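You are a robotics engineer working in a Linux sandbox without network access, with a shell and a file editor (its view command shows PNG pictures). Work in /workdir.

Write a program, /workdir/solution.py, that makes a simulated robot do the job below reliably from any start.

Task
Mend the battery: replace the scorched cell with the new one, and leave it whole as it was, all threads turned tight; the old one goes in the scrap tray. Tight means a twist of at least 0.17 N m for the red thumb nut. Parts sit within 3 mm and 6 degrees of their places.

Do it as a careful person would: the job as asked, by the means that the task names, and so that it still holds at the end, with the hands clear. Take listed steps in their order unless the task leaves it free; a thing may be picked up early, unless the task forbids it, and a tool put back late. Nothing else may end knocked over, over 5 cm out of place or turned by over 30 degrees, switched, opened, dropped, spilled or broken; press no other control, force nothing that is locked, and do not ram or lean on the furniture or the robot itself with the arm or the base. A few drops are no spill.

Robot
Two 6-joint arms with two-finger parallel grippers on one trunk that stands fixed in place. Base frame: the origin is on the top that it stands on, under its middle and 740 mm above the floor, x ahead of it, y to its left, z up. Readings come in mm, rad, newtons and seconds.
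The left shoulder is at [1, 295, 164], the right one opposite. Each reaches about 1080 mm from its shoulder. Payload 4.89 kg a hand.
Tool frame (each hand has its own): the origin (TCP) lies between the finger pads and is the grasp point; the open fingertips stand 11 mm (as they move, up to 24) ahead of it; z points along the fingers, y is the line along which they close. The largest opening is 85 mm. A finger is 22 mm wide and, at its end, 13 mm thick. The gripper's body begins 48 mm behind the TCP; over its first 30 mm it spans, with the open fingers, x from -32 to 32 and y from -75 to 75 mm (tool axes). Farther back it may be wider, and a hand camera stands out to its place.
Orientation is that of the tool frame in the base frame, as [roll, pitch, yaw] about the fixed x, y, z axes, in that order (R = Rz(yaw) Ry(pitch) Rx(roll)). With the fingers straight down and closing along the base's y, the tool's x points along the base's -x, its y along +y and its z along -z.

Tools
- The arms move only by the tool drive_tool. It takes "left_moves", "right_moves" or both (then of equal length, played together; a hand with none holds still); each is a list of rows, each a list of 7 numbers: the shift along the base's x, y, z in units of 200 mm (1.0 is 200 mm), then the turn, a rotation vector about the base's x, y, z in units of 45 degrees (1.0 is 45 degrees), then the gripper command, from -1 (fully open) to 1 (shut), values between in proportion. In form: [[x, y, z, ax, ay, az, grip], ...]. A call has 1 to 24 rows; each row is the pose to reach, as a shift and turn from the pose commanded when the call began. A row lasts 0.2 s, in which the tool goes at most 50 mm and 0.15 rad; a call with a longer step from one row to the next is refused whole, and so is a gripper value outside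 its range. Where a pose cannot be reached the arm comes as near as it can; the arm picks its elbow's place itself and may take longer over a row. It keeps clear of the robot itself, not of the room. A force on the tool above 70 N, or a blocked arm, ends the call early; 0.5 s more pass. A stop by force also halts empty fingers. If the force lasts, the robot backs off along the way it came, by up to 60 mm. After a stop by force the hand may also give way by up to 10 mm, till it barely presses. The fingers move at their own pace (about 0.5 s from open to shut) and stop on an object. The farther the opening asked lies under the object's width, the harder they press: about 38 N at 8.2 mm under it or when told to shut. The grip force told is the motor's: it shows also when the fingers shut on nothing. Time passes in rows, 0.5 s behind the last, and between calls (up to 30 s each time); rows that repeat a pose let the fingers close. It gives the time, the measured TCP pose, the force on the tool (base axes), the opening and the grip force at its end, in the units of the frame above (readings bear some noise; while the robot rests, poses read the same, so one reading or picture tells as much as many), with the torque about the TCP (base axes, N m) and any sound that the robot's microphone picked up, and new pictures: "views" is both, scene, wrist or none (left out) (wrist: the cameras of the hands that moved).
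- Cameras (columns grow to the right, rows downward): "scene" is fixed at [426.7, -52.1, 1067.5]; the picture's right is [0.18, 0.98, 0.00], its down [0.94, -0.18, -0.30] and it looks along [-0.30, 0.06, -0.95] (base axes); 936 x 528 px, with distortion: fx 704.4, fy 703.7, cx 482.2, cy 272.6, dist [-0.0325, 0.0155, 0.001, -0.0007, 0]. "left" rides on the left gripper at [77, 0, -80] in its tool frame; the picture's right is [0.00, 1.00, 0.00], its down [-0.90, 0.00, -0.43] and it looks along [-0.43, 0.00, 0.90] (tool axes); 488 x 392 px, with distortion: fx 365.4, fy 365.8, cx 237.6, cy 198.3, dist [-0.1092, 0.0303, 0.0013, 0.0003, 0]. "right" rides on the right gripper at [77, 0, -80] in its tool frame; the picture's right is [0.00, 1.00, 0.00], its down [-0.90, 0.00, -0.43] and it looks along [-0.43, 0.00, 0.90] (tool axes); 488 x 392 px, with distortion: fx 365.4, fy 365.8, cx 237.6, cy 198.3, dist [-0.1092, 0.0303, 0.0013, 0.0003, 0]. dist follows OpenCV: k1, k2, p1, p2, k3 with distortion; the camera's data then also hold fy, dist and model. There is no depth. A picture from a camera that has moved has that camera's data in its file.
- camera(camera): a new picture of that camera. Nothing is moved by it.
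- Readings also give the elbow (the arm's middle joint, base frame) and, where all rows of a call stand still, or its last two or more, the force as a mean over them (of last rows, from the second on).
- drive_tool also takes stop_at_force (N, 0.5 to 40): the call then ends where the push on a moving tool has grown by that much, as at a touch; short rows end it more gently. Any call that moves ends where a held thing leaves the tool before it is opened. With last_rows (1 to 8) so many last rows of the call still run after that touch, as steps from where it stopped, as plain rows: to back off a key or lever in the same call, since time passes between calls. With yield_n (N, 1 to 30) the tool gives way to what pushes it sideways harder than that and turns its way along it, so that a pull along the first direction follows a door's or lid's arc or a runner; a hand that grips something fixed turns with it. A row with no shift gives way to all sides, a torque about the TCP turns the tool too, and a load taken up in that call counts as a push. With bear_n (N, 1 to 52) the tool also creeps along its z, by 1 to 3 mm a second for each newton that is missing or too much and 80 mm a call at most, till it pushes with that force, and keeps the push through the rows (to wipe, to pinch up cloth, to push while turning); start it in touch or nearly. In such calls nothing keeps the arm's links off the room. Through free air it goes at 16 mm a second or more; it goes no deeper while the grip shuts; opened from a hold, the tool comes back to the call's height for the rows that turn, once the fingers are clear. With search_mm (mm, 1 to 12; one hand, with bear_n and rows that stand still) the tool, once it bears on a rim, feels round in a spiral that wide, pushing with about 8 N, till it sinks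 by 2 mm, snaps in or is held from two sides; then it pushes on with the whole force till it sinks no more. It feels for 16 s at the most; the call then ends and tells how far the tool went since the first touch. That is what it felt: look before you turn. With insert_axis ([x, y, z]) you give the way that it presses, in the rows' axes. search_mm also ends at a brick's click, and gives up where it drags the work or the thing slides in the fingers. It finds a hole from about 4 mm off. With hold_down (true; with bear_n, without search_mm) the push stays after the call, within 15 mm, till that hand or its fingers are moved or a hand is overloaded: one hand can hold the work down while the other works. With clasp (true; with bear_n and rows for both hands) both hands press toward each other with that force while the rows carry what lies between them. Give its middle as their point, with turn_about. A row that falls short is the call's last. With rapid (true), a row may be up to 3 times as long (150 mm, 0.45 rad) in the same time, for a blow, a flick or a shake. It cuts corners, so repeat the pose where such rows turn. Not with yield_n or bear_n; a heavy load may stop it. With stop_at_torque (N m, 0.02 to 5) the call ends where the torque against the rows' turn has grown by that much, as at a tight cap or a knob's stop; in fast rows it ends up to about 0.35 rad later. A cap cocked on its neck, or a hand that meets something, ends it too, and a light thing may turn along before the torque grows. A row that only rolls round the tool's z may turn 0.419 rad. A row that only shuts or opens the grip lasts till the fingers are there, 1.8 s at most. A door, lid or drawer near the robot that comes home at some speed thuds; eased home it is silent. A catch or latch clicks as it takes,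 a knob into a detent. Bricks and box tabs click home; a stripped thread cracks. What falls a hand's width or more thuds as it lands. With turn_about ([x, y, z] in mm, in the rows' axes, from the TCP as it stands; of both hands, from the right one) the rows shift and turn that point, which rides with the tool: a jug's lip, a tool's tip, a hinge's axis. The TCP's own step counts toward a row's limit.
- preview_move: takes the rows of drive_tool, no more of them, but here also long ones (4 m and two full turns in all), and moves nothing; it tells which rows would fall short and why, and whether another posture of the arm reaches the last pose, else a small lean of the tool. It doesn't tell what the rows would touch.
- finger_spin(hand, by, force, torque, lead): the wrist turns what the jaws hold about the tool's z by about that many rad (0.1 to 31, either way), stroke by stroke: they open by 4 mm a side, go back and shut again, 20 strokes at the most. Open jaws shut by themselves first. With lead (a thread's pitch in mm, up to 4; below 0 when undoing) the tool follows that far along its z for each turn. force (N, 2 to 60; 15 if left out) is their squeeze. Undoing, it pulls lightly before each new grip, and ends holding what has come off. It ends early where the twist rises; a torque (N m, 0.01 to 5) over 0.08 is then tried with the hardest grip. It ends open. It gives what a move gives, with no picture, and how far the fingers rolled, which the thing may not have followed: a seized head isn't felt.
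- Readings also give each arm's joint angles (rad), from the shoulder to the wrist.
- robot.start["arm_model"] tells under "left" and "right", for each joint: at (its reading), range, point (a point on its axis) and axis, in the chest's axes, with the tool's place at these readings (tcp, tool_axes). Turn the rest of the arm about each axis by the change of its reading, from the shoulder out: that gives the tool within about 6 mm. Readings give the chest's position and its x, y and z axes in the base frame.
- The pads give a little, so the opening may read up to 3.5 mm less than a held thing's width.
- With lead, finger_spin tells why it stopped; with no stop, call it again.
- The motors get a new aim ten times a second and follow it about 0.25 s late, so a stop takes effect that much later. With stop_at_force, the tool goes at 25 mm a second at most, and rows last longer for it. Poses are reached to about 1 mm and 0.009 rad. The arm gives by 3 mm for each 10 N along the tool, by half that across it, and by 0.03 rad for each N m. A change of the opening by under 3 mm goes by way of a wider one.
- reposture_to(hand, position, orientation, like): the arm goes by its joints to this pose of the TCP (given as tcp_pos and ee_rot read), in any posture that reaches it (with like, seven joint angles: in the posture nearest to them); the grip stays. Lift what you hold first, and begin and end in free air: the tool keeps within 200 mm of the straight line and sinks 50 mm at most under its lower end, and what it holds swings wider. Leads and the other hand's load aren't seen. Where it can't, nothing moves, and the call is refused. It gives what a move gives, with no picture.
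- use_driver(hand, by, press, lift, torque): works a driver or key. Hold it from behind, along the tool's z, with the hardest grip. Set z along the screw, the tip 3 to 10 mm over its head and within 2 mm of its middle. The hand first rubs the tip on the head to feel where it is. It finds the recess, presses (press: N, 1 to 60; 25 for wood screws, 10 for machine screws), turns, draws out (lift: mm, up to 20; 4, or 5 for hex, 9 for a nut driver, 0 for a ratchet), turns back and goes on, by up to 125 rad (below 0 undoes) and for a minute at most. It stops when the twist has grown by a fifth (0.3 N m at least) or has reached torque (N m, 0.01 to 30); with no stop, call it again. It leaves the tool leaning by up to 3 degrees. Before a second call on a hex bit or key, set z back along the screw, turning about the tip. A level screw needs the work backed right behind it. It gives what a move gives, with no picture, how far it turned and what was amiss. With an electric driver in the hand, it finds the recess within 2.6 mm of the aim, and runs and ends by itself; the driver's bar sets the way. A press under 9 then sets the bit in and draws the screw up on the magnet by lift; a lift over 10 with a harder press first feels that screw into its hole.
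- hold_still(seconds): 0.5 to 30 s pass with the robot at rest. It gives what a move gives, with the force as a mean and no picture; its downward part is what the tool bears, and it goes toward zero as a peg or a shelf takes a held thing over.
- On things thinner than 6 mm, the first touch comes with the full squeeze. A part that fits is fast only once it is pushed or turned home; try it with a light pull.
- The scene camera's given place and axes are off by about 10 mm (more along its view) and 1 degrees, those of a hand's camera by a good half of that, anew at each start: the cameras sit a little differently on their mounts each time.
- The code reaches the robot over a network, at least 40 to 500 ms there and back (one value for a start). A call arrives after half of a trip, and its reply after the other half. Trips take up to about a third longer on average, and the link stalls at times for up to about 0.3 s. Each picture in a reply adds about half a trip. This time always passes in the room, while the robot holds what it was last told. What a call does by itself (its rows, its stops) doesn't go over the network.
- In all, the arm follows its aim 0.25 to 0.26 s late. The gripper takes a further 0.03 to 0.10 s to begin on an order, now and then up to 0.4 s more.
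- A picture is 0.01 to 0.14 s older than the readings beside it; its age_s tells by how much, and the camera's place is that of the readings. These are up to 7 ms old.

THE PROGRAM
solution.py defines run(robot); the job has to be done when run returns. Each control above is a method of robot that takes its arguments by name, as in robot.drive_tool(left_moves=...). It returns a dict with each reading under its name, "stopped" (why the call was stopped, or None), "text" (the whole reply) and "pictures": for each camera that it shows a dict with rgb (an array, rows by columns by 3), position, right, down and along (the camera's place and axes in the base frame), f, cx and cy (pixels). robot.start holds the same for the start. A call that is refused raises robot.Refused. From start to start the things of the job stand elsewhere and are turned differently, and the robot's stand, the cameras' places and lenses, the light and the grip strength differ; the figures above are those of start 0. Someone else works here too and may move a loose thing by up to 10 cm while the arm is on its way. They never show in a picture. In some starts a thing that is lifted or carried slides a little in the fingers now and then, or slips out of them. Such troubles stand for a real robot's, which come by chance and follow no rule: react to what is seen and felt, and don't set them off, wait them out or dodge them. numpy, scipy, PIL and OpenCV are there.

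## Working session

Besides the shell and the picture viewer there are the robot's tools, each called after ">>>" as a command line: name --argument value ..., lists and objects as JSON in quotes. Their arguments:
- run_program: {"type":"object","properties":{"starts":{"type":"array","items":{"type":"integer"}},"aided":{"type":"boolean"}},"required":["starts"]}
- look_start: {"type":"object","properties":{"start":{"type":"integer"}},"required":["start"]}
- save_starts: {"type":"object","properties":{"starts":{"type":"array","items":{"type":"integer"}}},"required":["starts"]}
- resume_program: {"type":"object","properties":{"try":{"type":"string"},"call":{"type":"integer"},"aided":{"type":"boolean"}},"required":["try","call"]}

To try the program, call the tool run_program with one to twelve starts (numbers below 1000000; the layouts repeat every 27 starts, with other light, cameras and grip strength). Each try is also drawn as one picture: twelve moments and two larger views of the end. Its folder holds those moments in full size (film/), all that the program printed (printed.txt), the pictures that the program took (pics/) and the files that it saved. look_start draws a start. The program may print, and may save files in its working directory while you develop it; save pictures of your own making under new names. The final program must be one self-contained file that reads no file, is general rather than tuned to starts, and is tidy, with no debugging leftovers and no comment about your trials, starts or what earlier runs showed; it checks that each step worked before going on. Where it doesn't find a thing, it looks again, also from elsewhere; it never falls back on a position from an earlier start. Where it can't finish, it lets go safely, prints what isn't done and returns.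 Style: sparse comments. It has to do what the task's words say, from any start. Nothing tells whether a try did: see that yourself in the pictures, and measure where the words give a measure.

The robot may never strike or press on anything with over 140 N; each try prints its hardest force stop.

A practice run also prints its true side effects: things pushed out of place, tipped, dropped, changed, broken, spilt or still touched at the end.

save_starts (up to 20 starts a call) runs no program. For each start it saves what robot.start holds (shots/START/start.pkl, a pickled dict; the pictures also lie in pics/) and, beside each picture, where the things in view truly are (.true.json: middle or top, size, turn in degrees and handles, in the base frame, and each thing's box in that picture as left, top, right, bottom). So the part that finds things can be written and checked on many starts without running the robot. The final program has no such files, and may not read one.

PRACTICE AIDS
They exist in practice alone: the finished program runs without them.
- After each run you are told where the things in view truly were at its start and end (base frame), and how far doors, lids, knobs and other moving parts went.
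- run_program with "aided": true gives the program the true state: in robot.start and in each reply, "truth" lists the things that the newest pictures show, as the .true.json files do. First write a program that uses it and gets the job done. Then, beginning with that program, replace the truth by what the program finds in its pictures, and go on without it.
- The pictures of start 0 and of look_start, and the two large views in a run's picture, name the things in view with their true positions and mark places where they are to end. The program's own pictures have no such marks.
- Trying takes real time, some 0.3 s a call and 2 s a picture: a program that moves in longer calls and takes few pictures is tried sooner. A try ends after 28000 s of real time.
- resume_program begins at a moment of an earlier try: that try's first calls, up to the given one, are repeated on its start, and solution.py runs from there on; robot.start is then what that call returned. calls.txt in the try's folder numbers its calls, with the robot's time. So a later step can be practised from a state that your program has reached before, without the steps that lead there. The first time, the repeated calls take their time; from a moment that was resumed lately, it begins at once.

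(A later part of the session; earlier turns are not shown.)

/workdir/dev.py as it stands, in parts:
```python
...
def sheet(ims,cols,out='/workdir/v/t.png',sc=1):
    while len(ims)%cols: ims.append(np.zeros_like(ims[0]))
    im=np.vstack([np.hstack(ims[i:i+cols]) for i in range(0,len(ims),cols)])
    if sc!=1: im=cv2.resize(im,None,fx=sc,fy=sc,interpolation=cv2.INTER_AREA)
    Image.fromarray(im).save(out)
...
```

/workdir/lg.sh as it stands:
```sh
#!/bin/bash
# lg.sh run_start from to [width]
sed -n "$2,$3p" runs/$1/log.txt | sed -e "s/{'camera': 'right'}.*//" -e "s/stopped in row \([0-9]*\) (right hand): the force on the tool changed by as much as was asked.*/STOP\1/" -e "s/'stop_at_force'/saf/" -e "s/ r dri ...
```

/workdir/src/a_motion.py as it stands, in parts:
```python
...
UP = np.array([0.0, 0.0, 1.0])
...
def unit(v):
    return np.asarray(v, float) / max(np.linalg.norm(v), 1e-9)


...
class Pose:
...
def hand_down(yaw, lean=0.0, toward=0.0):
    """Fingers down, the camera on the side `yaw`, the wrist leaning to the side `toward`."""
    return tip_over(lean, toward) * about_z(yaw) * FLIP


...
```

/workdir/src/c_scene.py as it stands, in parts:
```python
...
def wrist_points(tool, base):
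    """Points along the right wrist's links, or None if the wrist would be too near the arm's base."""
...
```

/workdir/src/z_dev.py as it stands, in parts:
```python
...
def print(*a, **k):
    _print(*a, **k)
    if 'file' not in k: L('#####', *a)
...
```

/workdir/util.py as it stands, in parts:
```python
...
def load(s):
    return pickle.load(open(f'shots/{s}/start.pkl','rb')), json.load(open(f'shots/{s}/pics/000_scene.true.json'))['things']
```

```bash
cd /workdir; cat > v/elb.py <<'EOF'
from dev import *
import re
base=np.array([60,-420,0.]); n=np.array([.429,.903,0])
def elbow(tool):
    w=wrist_points(tool,base)
    if w is None: return None
    end=w[-1]; side=unit(w[4]-w[-1]); fwd=np.cross(side,UP); d=np.array([(end-base)@fwd,end[2]-164]); L=np.linalg.norm(d)
    a=np.arctan2(d[1],d[0])+np.arccos(np.clip((425**2+L**2-392**2)/(850*L),-1,1))
    return base+fwd*425*np.cos(a)+UP*(164+425*np.sin(a)), side
if __name__=='__main__':
  for f in sorted(glob.glob('runs/01[4568]*/log.txt')):
    best=[]; pack=''
    for l in open(f):
        if 'calibrate' in l: pack=l.split("('")[1][:22]
        m=re.search(r" r drive.*?\[\s*(-?[\d.]+)\s+(-?[\d.]+)\s+(-?[\d.]+)\s*\] yaw (\S+) lean (\S+)",l)
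        if m and float(m[5])<3:
            p=np.array([float(m[i]) for i in (1,2,3)]); e=elbow(Pose(p,hand_down(0)))
            if e: best.append((e[0]@n,tuple(p.round()),tuple(e[0].round())))
    b=min(best); print(f[5:16],pack,'%.0f'%b[0],np.array(b[1]),np.array(b[2]))
EOF
python3 v/elb.py
```

```text
014_start0/ [130. -80.   0.] z[ 0. -597 [ 157. -238.  144.] [-249. -543.  428.]
014_start1/ [129.9 -80.    0. ] z[ -526 [ 131. -120.  143.] [ -51. -558.  550.]
014_start6/ [130.   19.9   0. ] z[ -504 [ 260. -150.  330.] [ -97. -511.  548.]
014_start7/ [129.9 -80.1   0. ] z[ -528 [ 131. -122.  144.] [ -53. -560.  549.]
015_start0/ [129.9 -79.9   0. ] z[ -599 [ 159. -233.  187.] [-241. -549.  435.]
015_start1/ [130. -80.   0.] z[-0. -544 [ 130. -121.  177.] [ -63. -573.  541.]
015_start19 [129.9 -80.1   0. ] z[ -645 [ 112. -222.  174.] [-215. -612.  424.]
015_start4/ [  79.8 -130.1    0. ] -623 [  80. -171.  180.] [-105. -640.  488.]
015_start6/ [130.   19.8   0. ] z[ -534 [ 130. -126.  144.] [ -59. -564.  546.]
015_start7/ [129.9 -80.1   0. ] z[ -630 [  70. -172.  281.] [-100. -651.  483.]
016_start11 [129.9  20.    0. ] z[ -541 [ 132. -120.  173.] [ -61. -570.  543.]
016_start13 [129.7  20.    0. ] z[ -528 [ 130. -121.  143.] [ -53. -560.  549.]
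016_start18 [129.9  19.8   0. ] z[ -547 [ 149. -144.  148.] [ -86. -565.  536.]
016_start2/ [129.8 -80.    0. ] z[ -527 [ 129. -120.  144.] [ -51. -559.  550.]
016_start25 [  79.8 -130.1    0. ] -614 [  80. -172.  146.] [ -99. -633.  495.]
016_start5/ [129.7 -80.    0. ] z[ -543 [ 130. -120.  180.] [ -62. -572.  542.]
016_start7/ [129.8 -80.3   0. ] z[ -545 [ 131. -121.  181.] [ -64. -573.  540.]
016_start8/ [  79.8 -130.1    0. ] -622 [  78. -170.  181.] [-102. -641.  489.]
018_start12 [129.9 -80.    0. ] z[ -545 [ 129. -120.  181.] [ -63. -574.  541.]
018_start15 [ 130. -130.    0.] z[ -597 [ 130. -170.  180.] [-130. -600.  499.]
018_start18 [130.   19.9   0. ] z[ -550 [ 105. -130.  145.] [ -57. -582.  539.]
018_start19 [129.7 -80.    0. ] z[ -645 [ 112. -221.  175.] [-213. -612.  426.]
018_start2/ [129.9 -80.1   0. ] z[ -544 [ 130. -120.  181.] [ -62. -573.  541.]
018_start20 [129.9 -30.    0. ] z[ -616 [  85. -166.  179.] [-101. -634.  494.]
018_start24 [129.9 -80.1   0. ] z[ -543 [ 130. -120.  181.] [ -62. -572.  542.]
018_start25 [  79.5 -130.     0. ] -613 [  79. -171.  145.] [ -97. -633.  496.]
```

```bash
cd /workdir; cat > v/wall2.py <<'EOF'
from dev import *
import json
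ims=[]
for s,pack in ((25,(80,-130)),(9,(130,-80)),(13,(130,20)),(14,(130,-30)),(11,(130,20)),(21,(130,20))):
    j=json.load(open(f'shots/{s}/pics/000_scene.json')); im=np.array(Image.open(f'shots/{s}/pics/000_scene.png').convert('RGB'))
    R=np.array([j['right'],j['down'],j['along']]); K=np.array([[j['f'],0,j['cx']],[0,j['fy'],j['cy']],[0,0,1]])
    def line(a,b,c):
        l=(np.linspace(a,b,60)-j['position'])@R.T; l=l[(l[:,2]>100)&(np.abs(l[:,0]/l[:,2])<1)]
        if len(l)>1: cv2.polylines(im,[cv2.projectPoints(l,np.zeros(3),np.zeros(3),K,np.array(j['dist']))[0].astype(np.int32)],False,c,1)
    n=np.array([.429,.903,0]); m=np.array([.903,-.429,0]); P=np.array([*pack,0.])
    line(P-697*n-900*m-740*UP,P-697*n+900*m-740*UP,(0,255,0))
    for d,c in ((700,(255,0,0)),(900,(255,255,0)),(1100,(0,255,255))): line(P-d*m-697*n-740*UP,P-d*m+1500*n-740*UP,c)
    line(P-697*n-900*m,P-697*n+900*m,(255,0,255))
    ims.append(im)
sheet(ims,2,sc=.7)
EOF
python3 v/wall2.py
```

```text
(no output)
```

View /workdir/v/t.png

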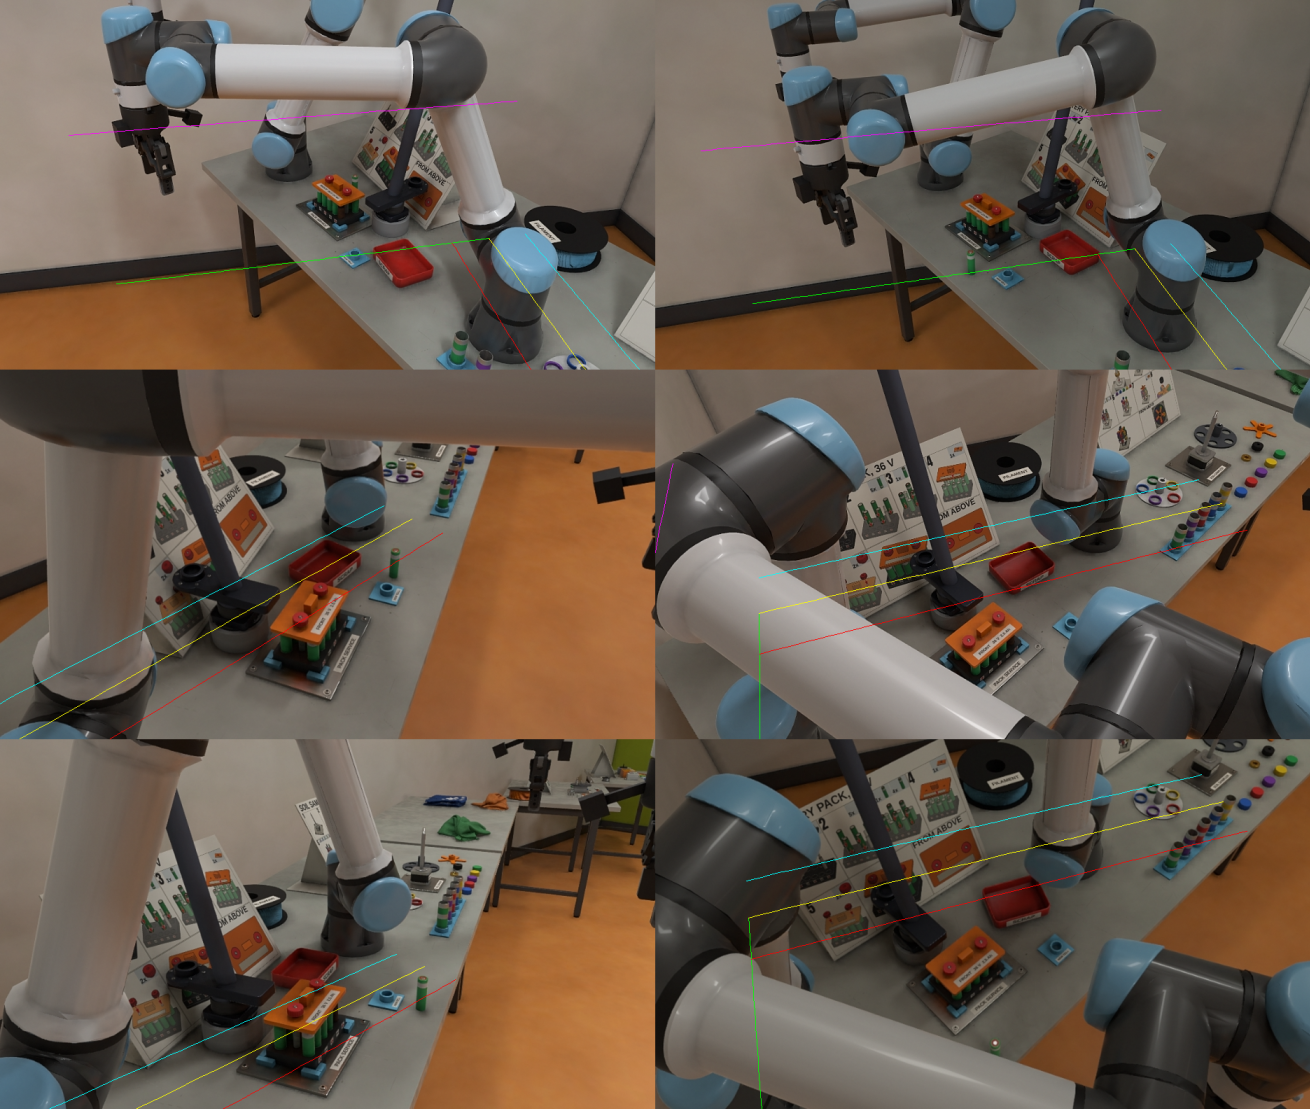

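```bash
cd /workdir; n=$(grep -n "Done: put the lid on" runs/018_start19/log.txt | cut -d: -f1); ./lg.sh 018_start19 $n $((n+85)) 210 | grep -v preview
```

```text
 554.0 ##### Done: put the lid on.
 556.5 270 [244.1 26.3 145.1] yaw -210 lean 0.2 gap 85.2 F [0.4 -0.4 -0.7] Tz 0.04 
 556.5 271 r camer 
 556.5 > sight (nut, (0.96, [244.2 25.8 12.2] z[0.01 0.74 0.68] yaw 89))
 561.4 273 [243.8 25. 145. ] yaw -90 lean 0.1 gap 85.2 F [-0.3 -0.5 0.9] Tz -0.01 
 561.4 274 r camer 
 561.4 > sight (nut, (0.96, [244. 25.7 11. ]  yaw 91))
 561.4 > locate (nut, True, [244.1 25.7 11. ]  yaw 0, TRUE, [([244.0, 26.0, 8.0], 57.0, 0), ([281.0, 75.0, 8.0], 59.0, 0)])
 564.3 277 [244.1 26.1 142.4] yaw -90 lean 0.1 gap 40.8 F [0. -0.1 0.2] Tz 0.00 
 568.8 278 {saf: 5.0} [244.5 26.2 46.8] yaw -90 lean 0.4 gap 40.8 F [-0.9 0.2 -0.7] Tz 0.00 
 569.5 279 [243.7 25.5 45.9] yaw -90 lean 0.1 gap 40.8 F [-0.3 0.4 0.4] Tz -0.01 
 569.5 280 r camer 
 569.5 > refit (nut, [243.7 25.3 11. ]  yaw 0, was, [244.1 25.7 11. ]  yaw 0, tool-d, [0.3 0.4 0. ], TRUE, [([244.0, 26.0, 8.0], 57.0, 0), ([281.0, 75.0, 8.0], 59.0, 0)])
 571.7 281 {saf: 4.5} [243.6 25.4 25.7] yaw -90 lean 0.1 gap 40.8 F [-0.4 -0.2 0.2] Tz -0.02 
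 572.5 282 [244.7 26. 26.8] yaw -90 lean 0.1 gap 40.8 F [-0.2 -0.4 0.2] Tz -0.02 
 573.3 283 [244.4 25.7 25.2] yaw -90 lean 0.6 gap 40.8 F [-0.1 -0.3 0.4] Tz -0.03 
 574.0 284 [243.9 25.2 26.2] yaw -90 lean 0.4 gap 40.8 F [0. -0.8 1. ] Tz -0.02 
 575.0 285 [243.9 25.2 26.1] yaw -90 lean 0.3 gap 24.9 F [0.2 -0.3 0.4] Tz 0.01 
 576.6 286 {saf: 8.0} [243.9 25.3 29.1] yaw -90 lean 0.4 gap 24.9 F [0.4 -0.2 0.4] Tz 0.00 
 578.1 287 r hold_ {seconds: 1.0} [243.9 25.3 29.1] yaw -90 lean 0.4 gap 24.9 F [0.2 0.5 -0.4] Tz -0.04 
 579.5 288 {saf: 4.5} [244. 25.5 34.4] yaw -90 lean 0.4 gap 24.9 F [-0.4 0.6 0.2] Tz 0.03 
 581.2 290 [243.7 25.4 144.1] yaw -90 lean 0.3 gap 22.7 F [-0.1 -0.3 -0.1] Tz -0.01 
 583.2 291 [129.9 -119.4 142.8] yaw -52 lean 0.1 gap 22.7 F [-0.6 0.4 -0.9] Tz -0.01 
 583.2 292 r camer 
 583.2 > carry_over (nut, SLIDE, [0.1 0.4 40.2], (83.0, 0))
 584.3 293 {saf: 5.0} [129.6 -120.6 152.1] yaw -52 lean 0.1 gap 22.7 F [1.1 -0.2 0.5] Tz 0.02 
 586.3 294 {saf: 3.0} [129.4 -119.6 133.5] yaw -52 lean 0.4 gap 22.7 F [-0.6 -0.6 -0.4] Tz 0.00 
 588.7 295 {saf: 3.0} [130.1 -120.4 121.8] yaw -52 lean 0.1 gap 22.7 F [-0.3 -0.3 0.4] Tz 0.05 STOP9
 589.9 296 {saf: 3.0} [130. -120.4 121.8] yaw -52 lean 0.1 gap 22.7 F [0.5 -0.6 0.3] Tz -0.02 STOP3
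 606.8 297 {bear_n: 8, search_mm: 5} [125.7 -118.6 121.5] yaw -52 lean 0.8 gap 22.7 F [2.7 0.3 8.5] Tz -0.01 the right tool went since the first touch: [-4.3, 1.8, -0.1]
 608.2 298 [125.7 -118.7 121.4] yaw -52 lean 0.9 gap 32.7 F [0.3 -0.2 -0.3] Tz 0.00 
 611.2 299 [123.7 -124.3 115.6] yaw -127 lean 1.2 gap 33.5 F [-17.3 -17.3 13.3] Tz 0.57 
 617.6 300 [124.8 -124.6 113.8] yaw -127 lean 1.2 gap 21.2 F [-15. -18.9 9.5] Tz 0.45 
 619.4 301 [123.7 -126.1 113.8] yaw -127 lean 1.6 gap 32.8 F [-0.7 -0.4 0.6] Tz -0.02 
 620.4 303 [129. -120.4 141.9] yaw -128 lean 0.4 gap 32.8 F [-0.4 -0.9 -0.4] Tz -0.01 
 621.8 304 [130.3 -119.8 180.9] yaw -120 lean 0.4 gap 85.4 F [0.9 0.4 0.1] Tz 0.01 heard: thud
 621.8 305 r camer 
 621.8 > sight (nut, None)
 626.1 307 [129.8 -120.2 179.9] yaw -240 lean 0.2 gap 85.4 F [-0.3 -0.5 -1. ] Tz -0.01 
 626.1 308 r camer 
 626.1 > sight (nut, None)
 626.1 ##### Trouble: the nut has not run down.
 626.1 310 r camer 
 626.1 > sight (nut, None)
 630.9 312 [128.9 -119.8 179.6] yaw -120 lean 0.1 gap 85.4 F [-0.5 0.4 0.5] Tz -0.04 
 630.9 313 r camer 
 630.9 > sight (nut, None)
 635.4 315 [260.2 -149.8 329.9] yaw 0 lean 0.4 gap 85.4 F [0.2 0.1 -0.2] Tz 0.01 
 635.4 316 r camer 
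 635.4 > sight (nut, None)
 638.3 318 [259.4 150.2 330. ] yaw -0 lean 0.2 gap 85.4 F [0.8 -0.5 0.4] Tz 0.01 
 638.3 319 r camer 
 638.3 > sight (nut, None)
 640.3 321 [130.5 129.9 280.6] yaw -20 lean 0.1 gap 85.4 F [-0.3 -0.1 -0.2] Tz 0.01 
 640.3 322 r camer 
 640.3 > sight (nut, None)
 643.4 324 [70.1 -170. 279.4] yaw -20 lean 0.2 gap 85.4 F [-0.4 -0.7 0.6] Tz -0.01 
 643.4 325 r camer 
 643.4 > sight (nut, None)
 646.9 327 [120. -160.6 260.4] yaw -100 lean 0.3 gap 85.4 F [0.2 -0.5 -0.1] Tz 0.00 
 646.9 328 r camer 
 646.9 > sight (nut, None)
 650.5 330 [219.6 10.3 279. ] yaw -180 lean 0.1 gap 85.4 F [-1.2 0.1 -0.7] Tz 0.00 
 650.5 331 r camer 
 650.5 > sight (nut, None)
 654.1 333 [220.3 169.9 260.5] yaw -90 lean 0.1 gap 85.4 F [-0.5 -0.5 0.1] Tz -0.03 
 654.1 334 r camer 
 654.1 > sight (nut, None)
 659.0 336 [219.6 -101.3 260.2] yaw -235 lean 0.1 gap 85.4 F [-0.1 -0.4 1.4] Tz -0.01 
 660.2 337 [220.5 -130.3 260.6] yaw -250 lean 0.0 gap 85.4 F [0.3 -0.8 -1.1] Tz 0.02 
 660.2 338 r camer 
 660.2 > sight (nut, None)
 665.2 340 [228.9 -24.5 249.2] yaw -98 lean 0.2 gap 85.4 F [0.3 -0.4 -0.3] Tz 0.03 
 666.1 341 [230.1 -20.3 250.4] yaw -90 lean 0.1 gap 85.4 F [0.4 -0.7 0.9] Tz 0.02 
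 671.5 342 l drive [549.3 148.3 419.8] yaw -171 lean 0.2 gap 85.3 F [-0.1 -0.2 -0.4] Tz -0.02 
 675.0 344 [260.7 -151. 330.2] yaw 0 lean 0.3 gap 85.4 F [-0.8 0. -0.4] Tz -0.01 
 675.0 345 r camer 
 675.0 > sight (nut, None)
 677.9 347 [259.7 151.4 329.8] yaw -0 lean 0.2 gap 85.4 F [0.6 -0.8 -0.5] Tz 0.00 
 677.9 348 r camer 
 677.9 > sight (nut, None)
 680.0 350 [129.9 129.3 280.6] yaw -20 lean 0.3 gap 85.4 F [0.4 0.5 0.4] Tz -0.02 
 680.0 351 r camer 
 680.0 > sight (nut, None)
 682.9 353 [69.8 -170.6 279.2] yaw -20 lean 0.3 gap 85.4 F [0.4 0.1 0.1] Tz -0.03 
 682.9 354 r camer 
```

```bash
cd /workdir; python3 - <<'EOF'
import pickle
m=pickle.load(open('runs/018_start19/meta.pkl','rb'))
for p in m:
    if 288<p['n']<400: print(p['n'],p['tcp'].round(),[(t['centre'],t['tilt']) for t in p['truth'] if 'nut' in t['name'] and 'goal' not in t['name']])
EOF
n=$(grep -n "Trouble" runs/018_start19/log.txt | head -1| cut -d: -f1); ./lg.sh 018_start19 $((n-8)) $((n+14)) 210 | grep -v preview
```

```text
292 [ 130. -119.  143.] [([130.0, -119.0, 165.0], 0), ([281.0, 75.0, 8.0], 0)]
305 [ 130. -120.  181.] [([-2.0, -34.0, 8.0], 180), ([281.0, 75.0, 8.0], 0)]
308 [ 130. -120.  180.] [([-2.0, -34.0, 8.0], 180), ([281.0, 75.0, 8.0], 0)]
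310 [ 130. -120.  180.] [([-2.0, -34.0, 8.0], 180), ([281.0, 75.0, 8.0], 0)]
313 [ 129. -120.  180.] [([-2.0, -34.0, 8.0], 180), ([281.0, 75.0, 8.0], 0)]
316 [ 260. -150.  330.] [([-2.0, -34.0, 8.0], 180), ([281.0, 75.0, 8.0], 0)]
319 [259. 150. 330.] [([-2.0, -34.0, 8.0], 180), ([281.0, 75.0, 8.0], 0)]
322 [130. 130. 281.] [([-2.0, -34.0, 8.0], 180), ([281.0, 75.0, 8.0], 0)]
325 [  70. -170.  279.] [([-2.0, -34.0, 8.0], 180), ([281.0, 75.0, 8.0], 0)]
328 [ 120. -161.  260.] [([-2.0, -34.0, 8.0], 180), ([281.0, 75.0, 8.0], 0)]
331 [220.  10. 279.] [([-2.0, -34.0, 8.0], 180), ([281.0, 75.0, 8.0], 0)]
334 [220. 170. 260.] [([-2.0, -34.0, 8.0], 180), ([281.0, 75.0, 8.0], 0)]
338 [ 220. -130.  261.] [([-2.0, -34.0, 8.0], 180), ([281.0, 75.0, 8.0], 0)]
345 [ 261. -151.  330.] [([-2.0, -34.0, 8.0], 180), ([281.0, 75.0, 8.0], 0)]
348 [260. 151. 330.] [([-2.0, -34.0, 8.0], 180), ([281.0, 75.0, 8.0], 0)]
351 [130. 129. 281.] [([-2.0, -34.0, 8.0], 180), ([281.0, 75.0, 8.0], 0)]
354 [  70. -171.  279.] [([-2.0, -34.0, 8.0], 180), ([281.0, 75.0, 8.0], 0)]
357 [ 121. -159.  260.] [([-2.0, -34.0, 8.0], 180), ([281.0, 75.0, 8.0], 0)]
360 [220.  10. 280.] [([-2.0, -34.0, 8.0], 180), ([281.0, 75.0, 8.0], 0)]
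363 [220. 170. 260.] [([-2.0, -34.0, 8.0], 180), ([281.0, 75.0, 8.0], 0)]
367 [ 220. -130.  261.] [([-2.0, -34.0, 8.0], 180), ([281.0, 75.0, 8.0], 0)]
374 [ 260. -151.  331.] [([-2.0, -34.0, 8.0], 180), ([281.0, 75.0, 8.0], 0)]
377 [259. 150. 329.] [([-2.0, -34.0, 8.0], 180), ([281.0, 75.0, 8.0], 0)]
380 [131. 130. 279.] [([-2.0, -34.0, 8.0], 180), ([281.0, 75.0, 8.0], 0)]
383 [  70. -169.  281.] [([-2.0, -34.0, 8.0], 180), ([281.0, 75.0, 8.0], 0)]
386 [ 120. -161.  260.] [([-2.0, -34.0, 8.0], 180), ([281.0, 75.0, 8.0], 0)]
389 [221.  10. 280.] [([-2.0, -34.0, 8.0], 180), ([281.0, 75.0, 8.0], 0)]
392 [220. 170. 260.] [([-2.0, -34.0, 8.0], 180), ([281.0, 75.0, 8.0], 0)]
396 [ 219. -130.  261.] [([-2.0, -34.0, 8.0], 180), ([281.0, 75.0, 8.0], 0)]
 351.6 > refit (lid, [129.1 -81.2 80.5]  yaw 1, was, [129.7 -80. 80.5]  yaw -0, tool-d, [1.1 0.6 0. ], TRUE, [([130.0, -81.0, 91.0], 91.0, 0)])
 354.1 127 {saf: 4.5} [129.3 -80.4 110.9] yaw -90 lean 0.2 gap 29.7 F [1.2 -0.3 -0.2] Tz -0.02 
 355.1 128 [129.3 -80.4 111. ] yaw -90 lean 0.3 gap 14.0 F [0.4 0.4 0.4] Tz 0.02 
 356.7 129 {saf: 8.0} [129.6 -80. 114.1] yaw -90 lean 0.2 gap 14.0 F [1.3 0.4 -1.3] Tz 0.03 
 358.2 130 r hold_ {seconds: 1.0} [129.6 -80. 114.2] yaw -90 lean 0.2 gap 14.0 F [1.4 -0.1 -0.8] Tz 0.03 
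 360.6 131 {saf: 4.5} [129.4 -80.2 138.8] yaw -90 lean 0.2 gap 14.0 F [-0.6 0.5 -0.4] Tz 0.01 
 361.8 133 [129.1 -80.6 152.2] yaw -90 lean 0.2 gap 14.0 F [-0.3 0.2 -0.9] Tz 0.00 
 364.1 134 [260.4 -79.6 151.7] yaw -90 lean 0.1 gap 0.2 F [0.2 0.2 -0.4] Tz 0.04 stopped in row 6 (right hand): the held thing left the tool; the commanded pose is now the measured one
 364.1 ##### Trouble: the fingers have lost their hold.
 364.8 135 [260.3 -79.6 151.7] yaw -90 lean 0.1 gap 0.2 F [-0.1 0.5 0.4] Tz -0.04 
 367.4 136 {saf: 5.0} [260. -79.6 179.3] yaw -90 lean 0.1 gap 0.2 F [0. 0.5 0.1] Tz -0.02 
 369.0 138 [260.1 -79.7 145.7] yaw -90 lean 0.3 gap 85.0 F [0.8 0.8 0.1] Tz 0.04 
 369.0 139 r camer 
 369.0 > sight (lid, (0.95, [222.9 -80.4 10. ]  yaw -5))
 372.9 141 [224.1 -79.4 144.8] yaw -180 lean 0.4 gap 85.0 F [0.2 0.4 -0.1] Tz -0.02 
 372.9 142 r camer 
 372.9 > sight (lid, (0.92, [227.4 -81. 3.5]  yaw 176))
 372.9 > locate (lid, True, [224.6 -80.4 14.7] z[0.24 0.01 0.97] yaw -4, TRUE, [([226.0, -80.0, 22.0], 86.0, 10)])
 374.2 144 [223. -80.1 146.9] yaw -180 lean 0.4 gap 85.0 F [-0.3 0.2 0.2] Tz 0.01 
 377.8 145 [232.2 -80.4 147.4] yaw -94 lean 14.1 gap 30.0 F [-0.5 0.1 0.7] Tz -0.01 
 381.3 146 {saf: 5.0} [232. -80.2 77.1] yaw -94 lean 13.8 gap 30.0 F [0.9 0.6 0.3] Tz -0.01 
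 381.3 147 r camer 
 381.3 > refit (lid, [224.5 -80. 14.7] z[0.24 0.01 0.97] yaw -4, was, [224.6 -80.4 14.7] z[0.24 0.01 0.97] yaw -4, tool-d, [-0.4 0.2 0. ], TRUE, [([226.0, -80.0, 22.0], 86.0, 10)])
```

```bash
cd /workdir; grep -v preview runs/018_start18/log.txt | grep -n "Trouble\|locate\|SLIDE\|left the\|thud\|refit" | sed -e "s/  */ /g" -e "s/'//g" | cut -c1-190 | head -60
```

```text
38: 31.0 > locate (new cell, True, [175.2 153.1 9. ] z[-0.03 1. 0. ] yaw 135, TRUE, [([175.0, 153.0, 9.0], 2.0, 90)])
45: 43.8 > refit (new cell, [175.1 153. 9. ] z[-0.04 1. 0. ] yaw 135, was, [175.2 153.1 9. ] z[-0.03 1. 0. ] yaw 135, tool-d, [0.1 0. 0.1], TRUE, [([175.0, 153.0, 9.0], 2.0, 90)])
54: 57.1 66 r drive [175.2 160.7 165. ] yaw -88 lean 34.9 gap 0.0 F [ 0.7 0.4 -0.3] Tz 0.00 heard: thud
55: 57.1 ##### Trouble: the fingers have lost their hold.
56: 57.8 67 r drive [175.3 160.8 164.7] yaw -88 lean 35.0 gap 0.0 F [-0.1 0.3 0.2] Tz 0.01 stopped in row 1 (right hand): the held thing left the tool; the commanded pose is now the measured
58: 59.6 ##### Trouble: a pose was not reached.
65: 64.8 > locate (new cell, True, [133.5 140.2 12.7] z[-0.22 -0.98 -0. ] yaw 124, TRUE, [([133.0, 139.0, 13.0], -10.0, 83)])
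70: 73.0 > refit (new cell, None, was, [133.5 140.2 12.7] z[-0.22 -0.98 -0. ] yaw 124, tool-d, None, TRUE, [([133.0, 139.0, 13.0], -10.0, 83)])
71: 73.0 ##### Trouble: the new cell is not where it was.
80: 82.6 > locate (new cell, True, [133.3 139.4 12.4] z[-0.2 -0.98 -0. ] yaw 101, TRUE, [([133.0, 139.0, 13.0], -10.0, 83)])
107: 131.9 > locate (new cell, True, [ 133.1 -136.3 9. ] z[-0.95 -0.32 -0. ] yaw 47, TRUE, [([133.0, -136.0, 9.0], -72.0, 90)])
114: 147.5 > refit (new cell, [ 132.9 -136.5 9. ] z[-0.95 -0.32 -0. ] yaw 50, was, [ 133.1 -136.3 9. ] z[-0.95 -0.32 -0. ] yaw 47, tool-d, [-0.2 0.1 0. ], TRUE, [([133.0, -136.0, 9.0], -72.0
136: 187.3 > locate (new cell, True, [ 165.7 -130.1 9. ] z[-0.95 -0.32 -0. ] yaw 41, TRUE, [([166.0, -130.0, 9.0], -71.0, 90)])
141: 202.0 > refit (new cell, [ 165.4 -130.2 9. ] z[-0.95 -0.32 -0. ] yaw 43, was, [ 165.7 -130.1 9. ] z[-0.95 -0.32 -0. ] yaw 41, tool-d, [-0.3 -0. -0. ], TRUE, [([166.0, -130.0, 9.0], -71.
163: 241.4 > locate (new cell, True, [ 114.3 -129.4 9. ] z[-0.94 -0.33 -0. ] yaw 33, TRUE, [([115.0, -129.0, 9.0], -71.0, 90)])
168: 255.4 > refit (new cell, [ 114.2 -129.1 9. ] z[-0.94 -0.33 -0. ] yaw 32, was, [ 114.3 -129.4 9. ] z[-0.94 -0.33 -0. ] yaw 33, tool-d, [-0. -0.3 0. ], TRUE, [([115.0, -129.0, 9.0], -71.0
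187: 289.3 > locate (new cell, True, [ 155.3 -129.3 9. ] z[-0.94 -0.33 -0. ] yaw 34, TRUE, [([156.0, -129.0, 9.0], -71.0, 90)])
193: 304.7 > refit (new cell, [ 155.1 -129.1 9. ] z[-0.94 -0.33 -0. ] yaw 43, was, [ 155.3 -129.3 9. ] z[-0.94 -0.33 -0. ] yaw 34, tool-d, [-0.2 -0.2 -0. ], TRUE, [([156.0, -129.0, 9.0], -71
207: 334.5 ##### Trouble: the new cell could not be stood upright.
216: 344.3 > locate (new cell, True, [ 110.8 -129.2 9. ] z[-0.94 -0.33 -0. ] yaw 109, TRUE, [([111.0, -129.0, 9.0], -71.0, 90)])
220: 357.7 > refit (new cell, [ 111.1 -129.1 9. ] z[-0.94 -0.33 -0. ] yaw 109, was, [ 110.8 -129.2 9. ] z[-0.94 -0.33 -0. ] yaw 109, tool-d, [ 0.3 -0. -0. ], TRUE, [([111.0, -129.0, 9.0], -7
239: 391.5 > locate (new cell, True, [ 154.8 -130.2 9. ] z[-0.94 -0.33 -0. ] yaw 27, TRUE, [([155.0, -130.0, 9.0], -71.0, 90)])
244: 406.0 > refit (new cell, [ 155.1 -130.1 9. ] z[-0.94 -0.33 -0. ] yaw 52, was, [ 154.8 -130.2 9. ] z[-0.94 -0.33 -0. ] yaw 27, tool-d, [ 0.3 -0. 0. ], TRUE, [([155.0, -130.0, 9.0], -71.0
263: 441.3 > locate (new cell, True, [ 105.1 -129.7 9. ] z[-0.94 -0.33 -0. ] yaw 35, TRUE, [([106.0, -130.0, 9.0], -71.0, 90)])
268: 455.2 > refit (new cell, [ 104.9 -130. 9. ] z[-0.94 -0.33 -0. ] yaw 34, was, [ 105.1 -129.7 9. ] z[-0.94 -0.33 -0. ] yaw 35, tool-d, [-0.3 0.2 0. ], TRUE, [([106.0, -130.0, 9.0], -71.0,
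288: 494.2 > locate (new cell, True, [ 155.5 -129.3 9. ] z[-0.94 -0.33 -0. ] yaw 30, TRUE, [([156.0, -129.0, 9.0], -71.0, 90)])
293: 508.8 > refit (new cell, [ 155.7 -129.4 9. ] z[-0.94 -0.34 -0. ] yaw 35, was, [ 155.5 -129.3 9. ] z[-0.94 -0.33 -0. ] yaw 30, tool-d, [ 0.1 0.1 -0. ], TRUE, [([156.0, -129.0, 9.0], -71.
314: 546.5 > locate (new cell, True, [ 109.6 -127.8 9. ] z[-0.94 -0.33 -0. ] yaw 34, TRUE, [([110.0, -128.0, 9.0], -71.0, 90)])
318: 559.7 > refit (new cell, [ 109.7 -127.9 9. ] z[-0.94 -0.34 -0. ] yaw 33, was, [ 109.6 -127.8 9. ] z[-0.94 -0.33 -0. ] yaw 34, tool-d, [ 0.1 0.1 -0. ], TRUE, [([110.0, -128.0, 9.0], -71.
332: 588.1 ##### Trouble: the new cell could not be stood upright.
341: 597.9 > locate (new cell, True, [ 156.6 -134.7 9. ] z[-0.94 -0.33 -0. ] yaw 56, TRUE, [([157.0, -134.0, 9.0], -71.0, 90)])
348: 613.4 > refit (new cell, [ 156.7 -134.6 9. ] z[-0.94 -0.34 -0. ] yaw 39, was, [ 156.6 -134.7 9. ] z[-0.94 -0.33 -0. ] yaw 56, tool-d, [ 0.2 -0. -0. ], TRUE, [([157.0, -134.0, 9.0], -71.
355: 630.0 ##### Trouble: the fingers have lost their hold.
356: 630.7 788 r drive [ 156.6 -136.1 145. ] yaw 20 lean 0.4 gap 0.0 F [ 0.2 0.5 -0.9] Tz 0.00 stopped in row 1 (right hand): the held thing left the tool; the commanded pose is now the meas
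```

```bash
cd /workdir; python3 - <<'EOF'
import re,glob
for f in sorted(glob.glob('runs/01[568]*/log.txt')):
    g0=None; out=[]; dev=0
    for l in open(f):
        m=re.search(r'gap ([\d.]+) F',l)
        if not m or ' r ' not in l: continue
        g=float(m[1])
        if 'hold_' in l:
            if g0 is not None: out.append((g0,round(dev,1)))
            g0=g; dev=0
        elif g0 is not None:
            if g>g0+5 or g<2: out.append((g0,round(dev,1))); g0=None
            elif abs(g-g0)>abs(dev): dev=g-g0
    print(f[5:16],[o for o in out if abs(o[1])>0.25],len(out))
EOF
grep -h "went since" runs/01[568]*/log.txt | sed -e 's/.*gap \([0-9.]*\) F.*first touch/\1/' | sort | tr '\n' ' '
```

```text
015_start0/ [(18.7, -0.8), (24.6, -0.3)] 251
015_start1/ [] 211
015_start19 [(18.7, -0.6), (24.5, 0.4)] 256
015_start4/ [(24.8, -0.9), (24.9, -0.6)] 252
015_start6/ [] 252
015_start7/ [] 1
016_start11 [] 7
016_start13 [(24.9, -0.6), (24.4, -0.6)] 9
016_start18 [] 1
016_start2/ [] 5
016_start25 [] 3
016_start5/ [] 9
016_start7/ [(18.3, -0.3), (24.6, -0.5)] 9
016_start8/ [(24.6, -0.4), (24.8, -0.4)] 9
018_start12 [(24.8, -0.4), (18.5, -0.6)] 8
018_start15 [(25.4, -0.5)] 8
018_start18 [(18.4, -0.6)] 12
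018_start19 [(18.4, -0.5), (24.9, -2.2)] 9
018_start2/ [(24.4, -0.6)] 9
018_start20 [] 0
018_start24 [(25.7, -1.0)] 9
018_start25 [] 3
13.8: [2.6, -0.2, 0.5] 14.0: [-0.6, 1.8, 0.0] 14.0: [1.4, 2.4, -0.1] 14.1: [1.2, -3.7, 0.6] 14.2: [1.9, -1.9, 0.0] 17.7: [-1.3, 1.3, -1.8] 17.9: [-1.2, 1.5, -1.3] 17.9: [4.4, 2.8, -2.8] 18.2: [1.8, 0.5, -15.7] 18.3: [0.2, -0.2, -15.8] 18.5: [0.5, -1.0, -15.9] 22.7: [-4.3, 1.8, -0.1] 23.8: [-1.8, 1.0, -10.9] 24.1: [2.7, -0.7, -11.2] 24.2: [2.3, 0.4, 0.2] 24.3: [-0.9, 0.3, 0.1] 24.7: [0.4, 0.0, -9.9] 24.8: [-0.7, -0.4, -10.4] 24.8: [1.7, -1.7, 0.0] 
```

```bash
cd /workdir; for f in runs/01[568]*/log.txt; do for n in $(grep -n "went since" $f | grep -v -- "-1[0-9]\.[0-9]\]\|-9\.[0-9]\]" | cut -d: -f1); do r=$(basename $(dirname $f)); echo "== $r"; ./lg.sh $r $((n-6)) $((n+1)) 150 | grep "SLIDE\|STOP\|search" | sed -e 's/yaw.*gap/gap/' -e 's/Tz.*first touch//' -e 's/Tz.*STOP/STOP/'; done; done 2>&1 | head -70
```

```text
== 015_start0
 416.4 206 {saf: 3.0} [156.9 -28.4 98.1] gap 18.7 F [-0.5 -0.3 0.1] STOP6
 417.5 207 {saf: 3.0} [156.7 -28.9 98.2] gap 18.7 F [0.3 0.9 0.6] STOP2
 436.0 208 {bear_n: 8, search_mm: 5} [155.4 -27.2 80.9] gap 17.9 F [1.2 -2.1 5.8] 
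== 015_start1
 447.5 > carry_over (lid, SLIDE, [0.3 1.7 -0.7], (90.0, 0))
 452.8 228 {saf: 3.0} [129.5 -80.3 135.9] gap 14.2 F [-0.6 0.4 0.4] STOP5
 454.1 229 {saf: 3.0} [130.1 -80.1 135.3] gap 14.2 F [-0.4 -0.4 -1.7] STOP3
 472.8 230 {bear_n: 8, search_mm: 5} [132.1 -81.7 111.8] gap 14.2 F [-5.8 0.5 9.2] 
== 016_start11
 485.6 292 {saf: 3.0} [156.1 70.9 85.4] gap 17.7 F [-0.8 -0.3 0. ] STOP13
 486.9 293 {saf: 3.0} [156.1 70.9 85.4] gap 17.7 F [0.2 1.3 -0.4] STOP3
 504.0 294 {bear_n: 8, search_mm: 5} [155.2 72.4 83.8] gap 17.7 F [-0.6 -1.5 7.6] :
== 016_start11
 538.0 > carry_over (lid, SLIDE, [-0.1 0.3 -6.2], (90.0, 1))
 545.9 325 {saf: 3.0} [129.9 19.5 117.9] gap 13.8 F [-0.1 0.4 0.9] STOP15
 547.2 326 {saf: 3.0} [129.9 19.6 117.9] gap 13.8 F [-0.6 0.4 0.2] STOP3
 553.8 327 {bear_n: 8, search_mm: 5} [132.5 19.7 118.2] gap 13.8 F [-4.7 0.6 0.5] Tz -0.04 stopped in row 2 (right hand): it sank and
== 016_start13
 820.4 > carry_over (nut, SLIDE, [-0.4 0.1 -0. ], (20.0, 2))
 827.6 388 {saf: 3.0} [129.3 60. 126.9] gap 24.2 F [-1. 0. 1.5] STOP6
 829.0 389 {saf: 3.0} [129.4 59.9 126.9] gap 24.2 F [0.2 -0.9 0.3] STOP3
 837.0 390 {bear_n: 8, search_mm: 5} [131.9 60.6 115.7] gap 24.2 F [-1.2 0.4 0.3] Tz -0.04 stopped in row 2 (right hand): it sank and
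== 016_start5
 494.6 > carry_over (nut, SLIDE, [-0.2 0.1 0.5], (62.0, 1))
 499.6 293 {saf: 3.0} [128.9 -119.7 125.9] gap 24.8 F [0.5 -0.7 0.9] STOP7
 500.7 294 {saf: 3.0} [129.5 -119.9 125.5] gap 24.8 F [1.9 -1.4 -0.4] STOP3
 506.0 295 {bear_n: 8, search_mm: 5} [131. -121.2 115.2] gap 24.8 F [-1.3 1.5 0.4] Tz 0.02 stopped in row 2 (right hand): it sank and
== 016_start7
 561.3 > carry_over (lid, SLIDE, [0.1 -0.7 0.1], (90.0, 0))
 568.9 263 {saf: 3.0} [129.7 -81. 127.6] gap 14.0 F [-0.1 0.3 -0.8] STOP10
 570.1 264 {saf: 3.0} [129.7 -81.1 127.3] gap 14.0 F [-0.3 1. -0.9] STOP2
 589.4 265 {bear_n: 8, search_mm: 5} [131.2 -78.6 110.8] gap 14.0 F [-1.4 -1.2 9.7] 
== 018_start12
 432.6 > carry_over (new cell, SLIDE, [0.3 -0.7 -9.4], (-30.0, 0))
 438.4 185 {saf: 3.0} [156.3 -28.2 106.7] gap 17.9 F [-0.2 -0.8 -0.7] STOP7
 439.4 186 {saf: 3.0} [156.2 -28.2 106.8] gap 17.9 F [-0.1 0.1 -1.8] STOP1
 457.6 187 {bear_n: 8, search_mm: 5} [160.5 -25. 88.5] gap 17.9 F [-3.4 1. 5. ] : 
== 018_start12
 494.3 > carry_over (lid, SLIDE, [0.4 0.3 -7.7], (90.0, 0))
 501.0 218 {saf: 3.0} [129.9 -79.2 118.7] gap 14.1 F [-0.4 0.5 -0.3] STOP14
 502.4 219 {saf: 3.0} [129.9 -79.2 118.7] gap 14.1 F [-0.4 0. 1.4] STOP4
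 519.6 220 {bear_n: 8, search_mm: 5} [131.7 -83.1 119.2] gap 14.1 F [-1.1 10.1 5.1] 
== 018_start19
 583.2 > carry_over (nut, SLIDE, [0.1 0.4 40.2], (83.0, 0))
 588.7 295 {saf: 3.0} [130.1 -120.4 121.8] gap 22.7 F [-0.3 -0.3 0.4] STOP9
 589.9 296 {saf: 3.0} [130. -120.4 121.8] gap 22.7 F [0.5 -0.6 0.3] STOP3
 606.8 297 {bear_n: 8, search_mm: 5} [125.7 -118.6 121.5] gap 22.7 F [2.7 0.3 8.5] 
== 018_start2
 535.5 263 {saf: 3.0} [129.8 -80.5 134.8] gap 14.0 F [0. -0.4 -0.8] STOP6
 536.8 264 {saf: 3.0} [129.8 -80.6 135. ] gap 14.0 F [0.3 0.1 -0.9] STOP3
 544.7 265 {bear_n: 8, search_mm: 5} [128.6 -78.7 111.5] gap 14.0 F [0. -2. 0.] Tz 0.00 stopped in row 2 (right hand): it sank and be
== 018_start24
 779.6 381 {saf: 3.0} [129.6 -39.8 127.2] gap 24.3 F [-0.6 -1.2 0.7] STOP6
 780.8 382 {saf: 3.0} [129.9 -39.9 126.9] gap 24.3 F [-0.6 -0.1 -0.1] STOP3
 786.4 383 {bear_n: 8, search_mm: 5} [128.9 -39.6 116.7] gap 24.3 F [1.6 -0.1 -1. ] Tz 0.04 stopped in row 2 (right hand): it sank an
```

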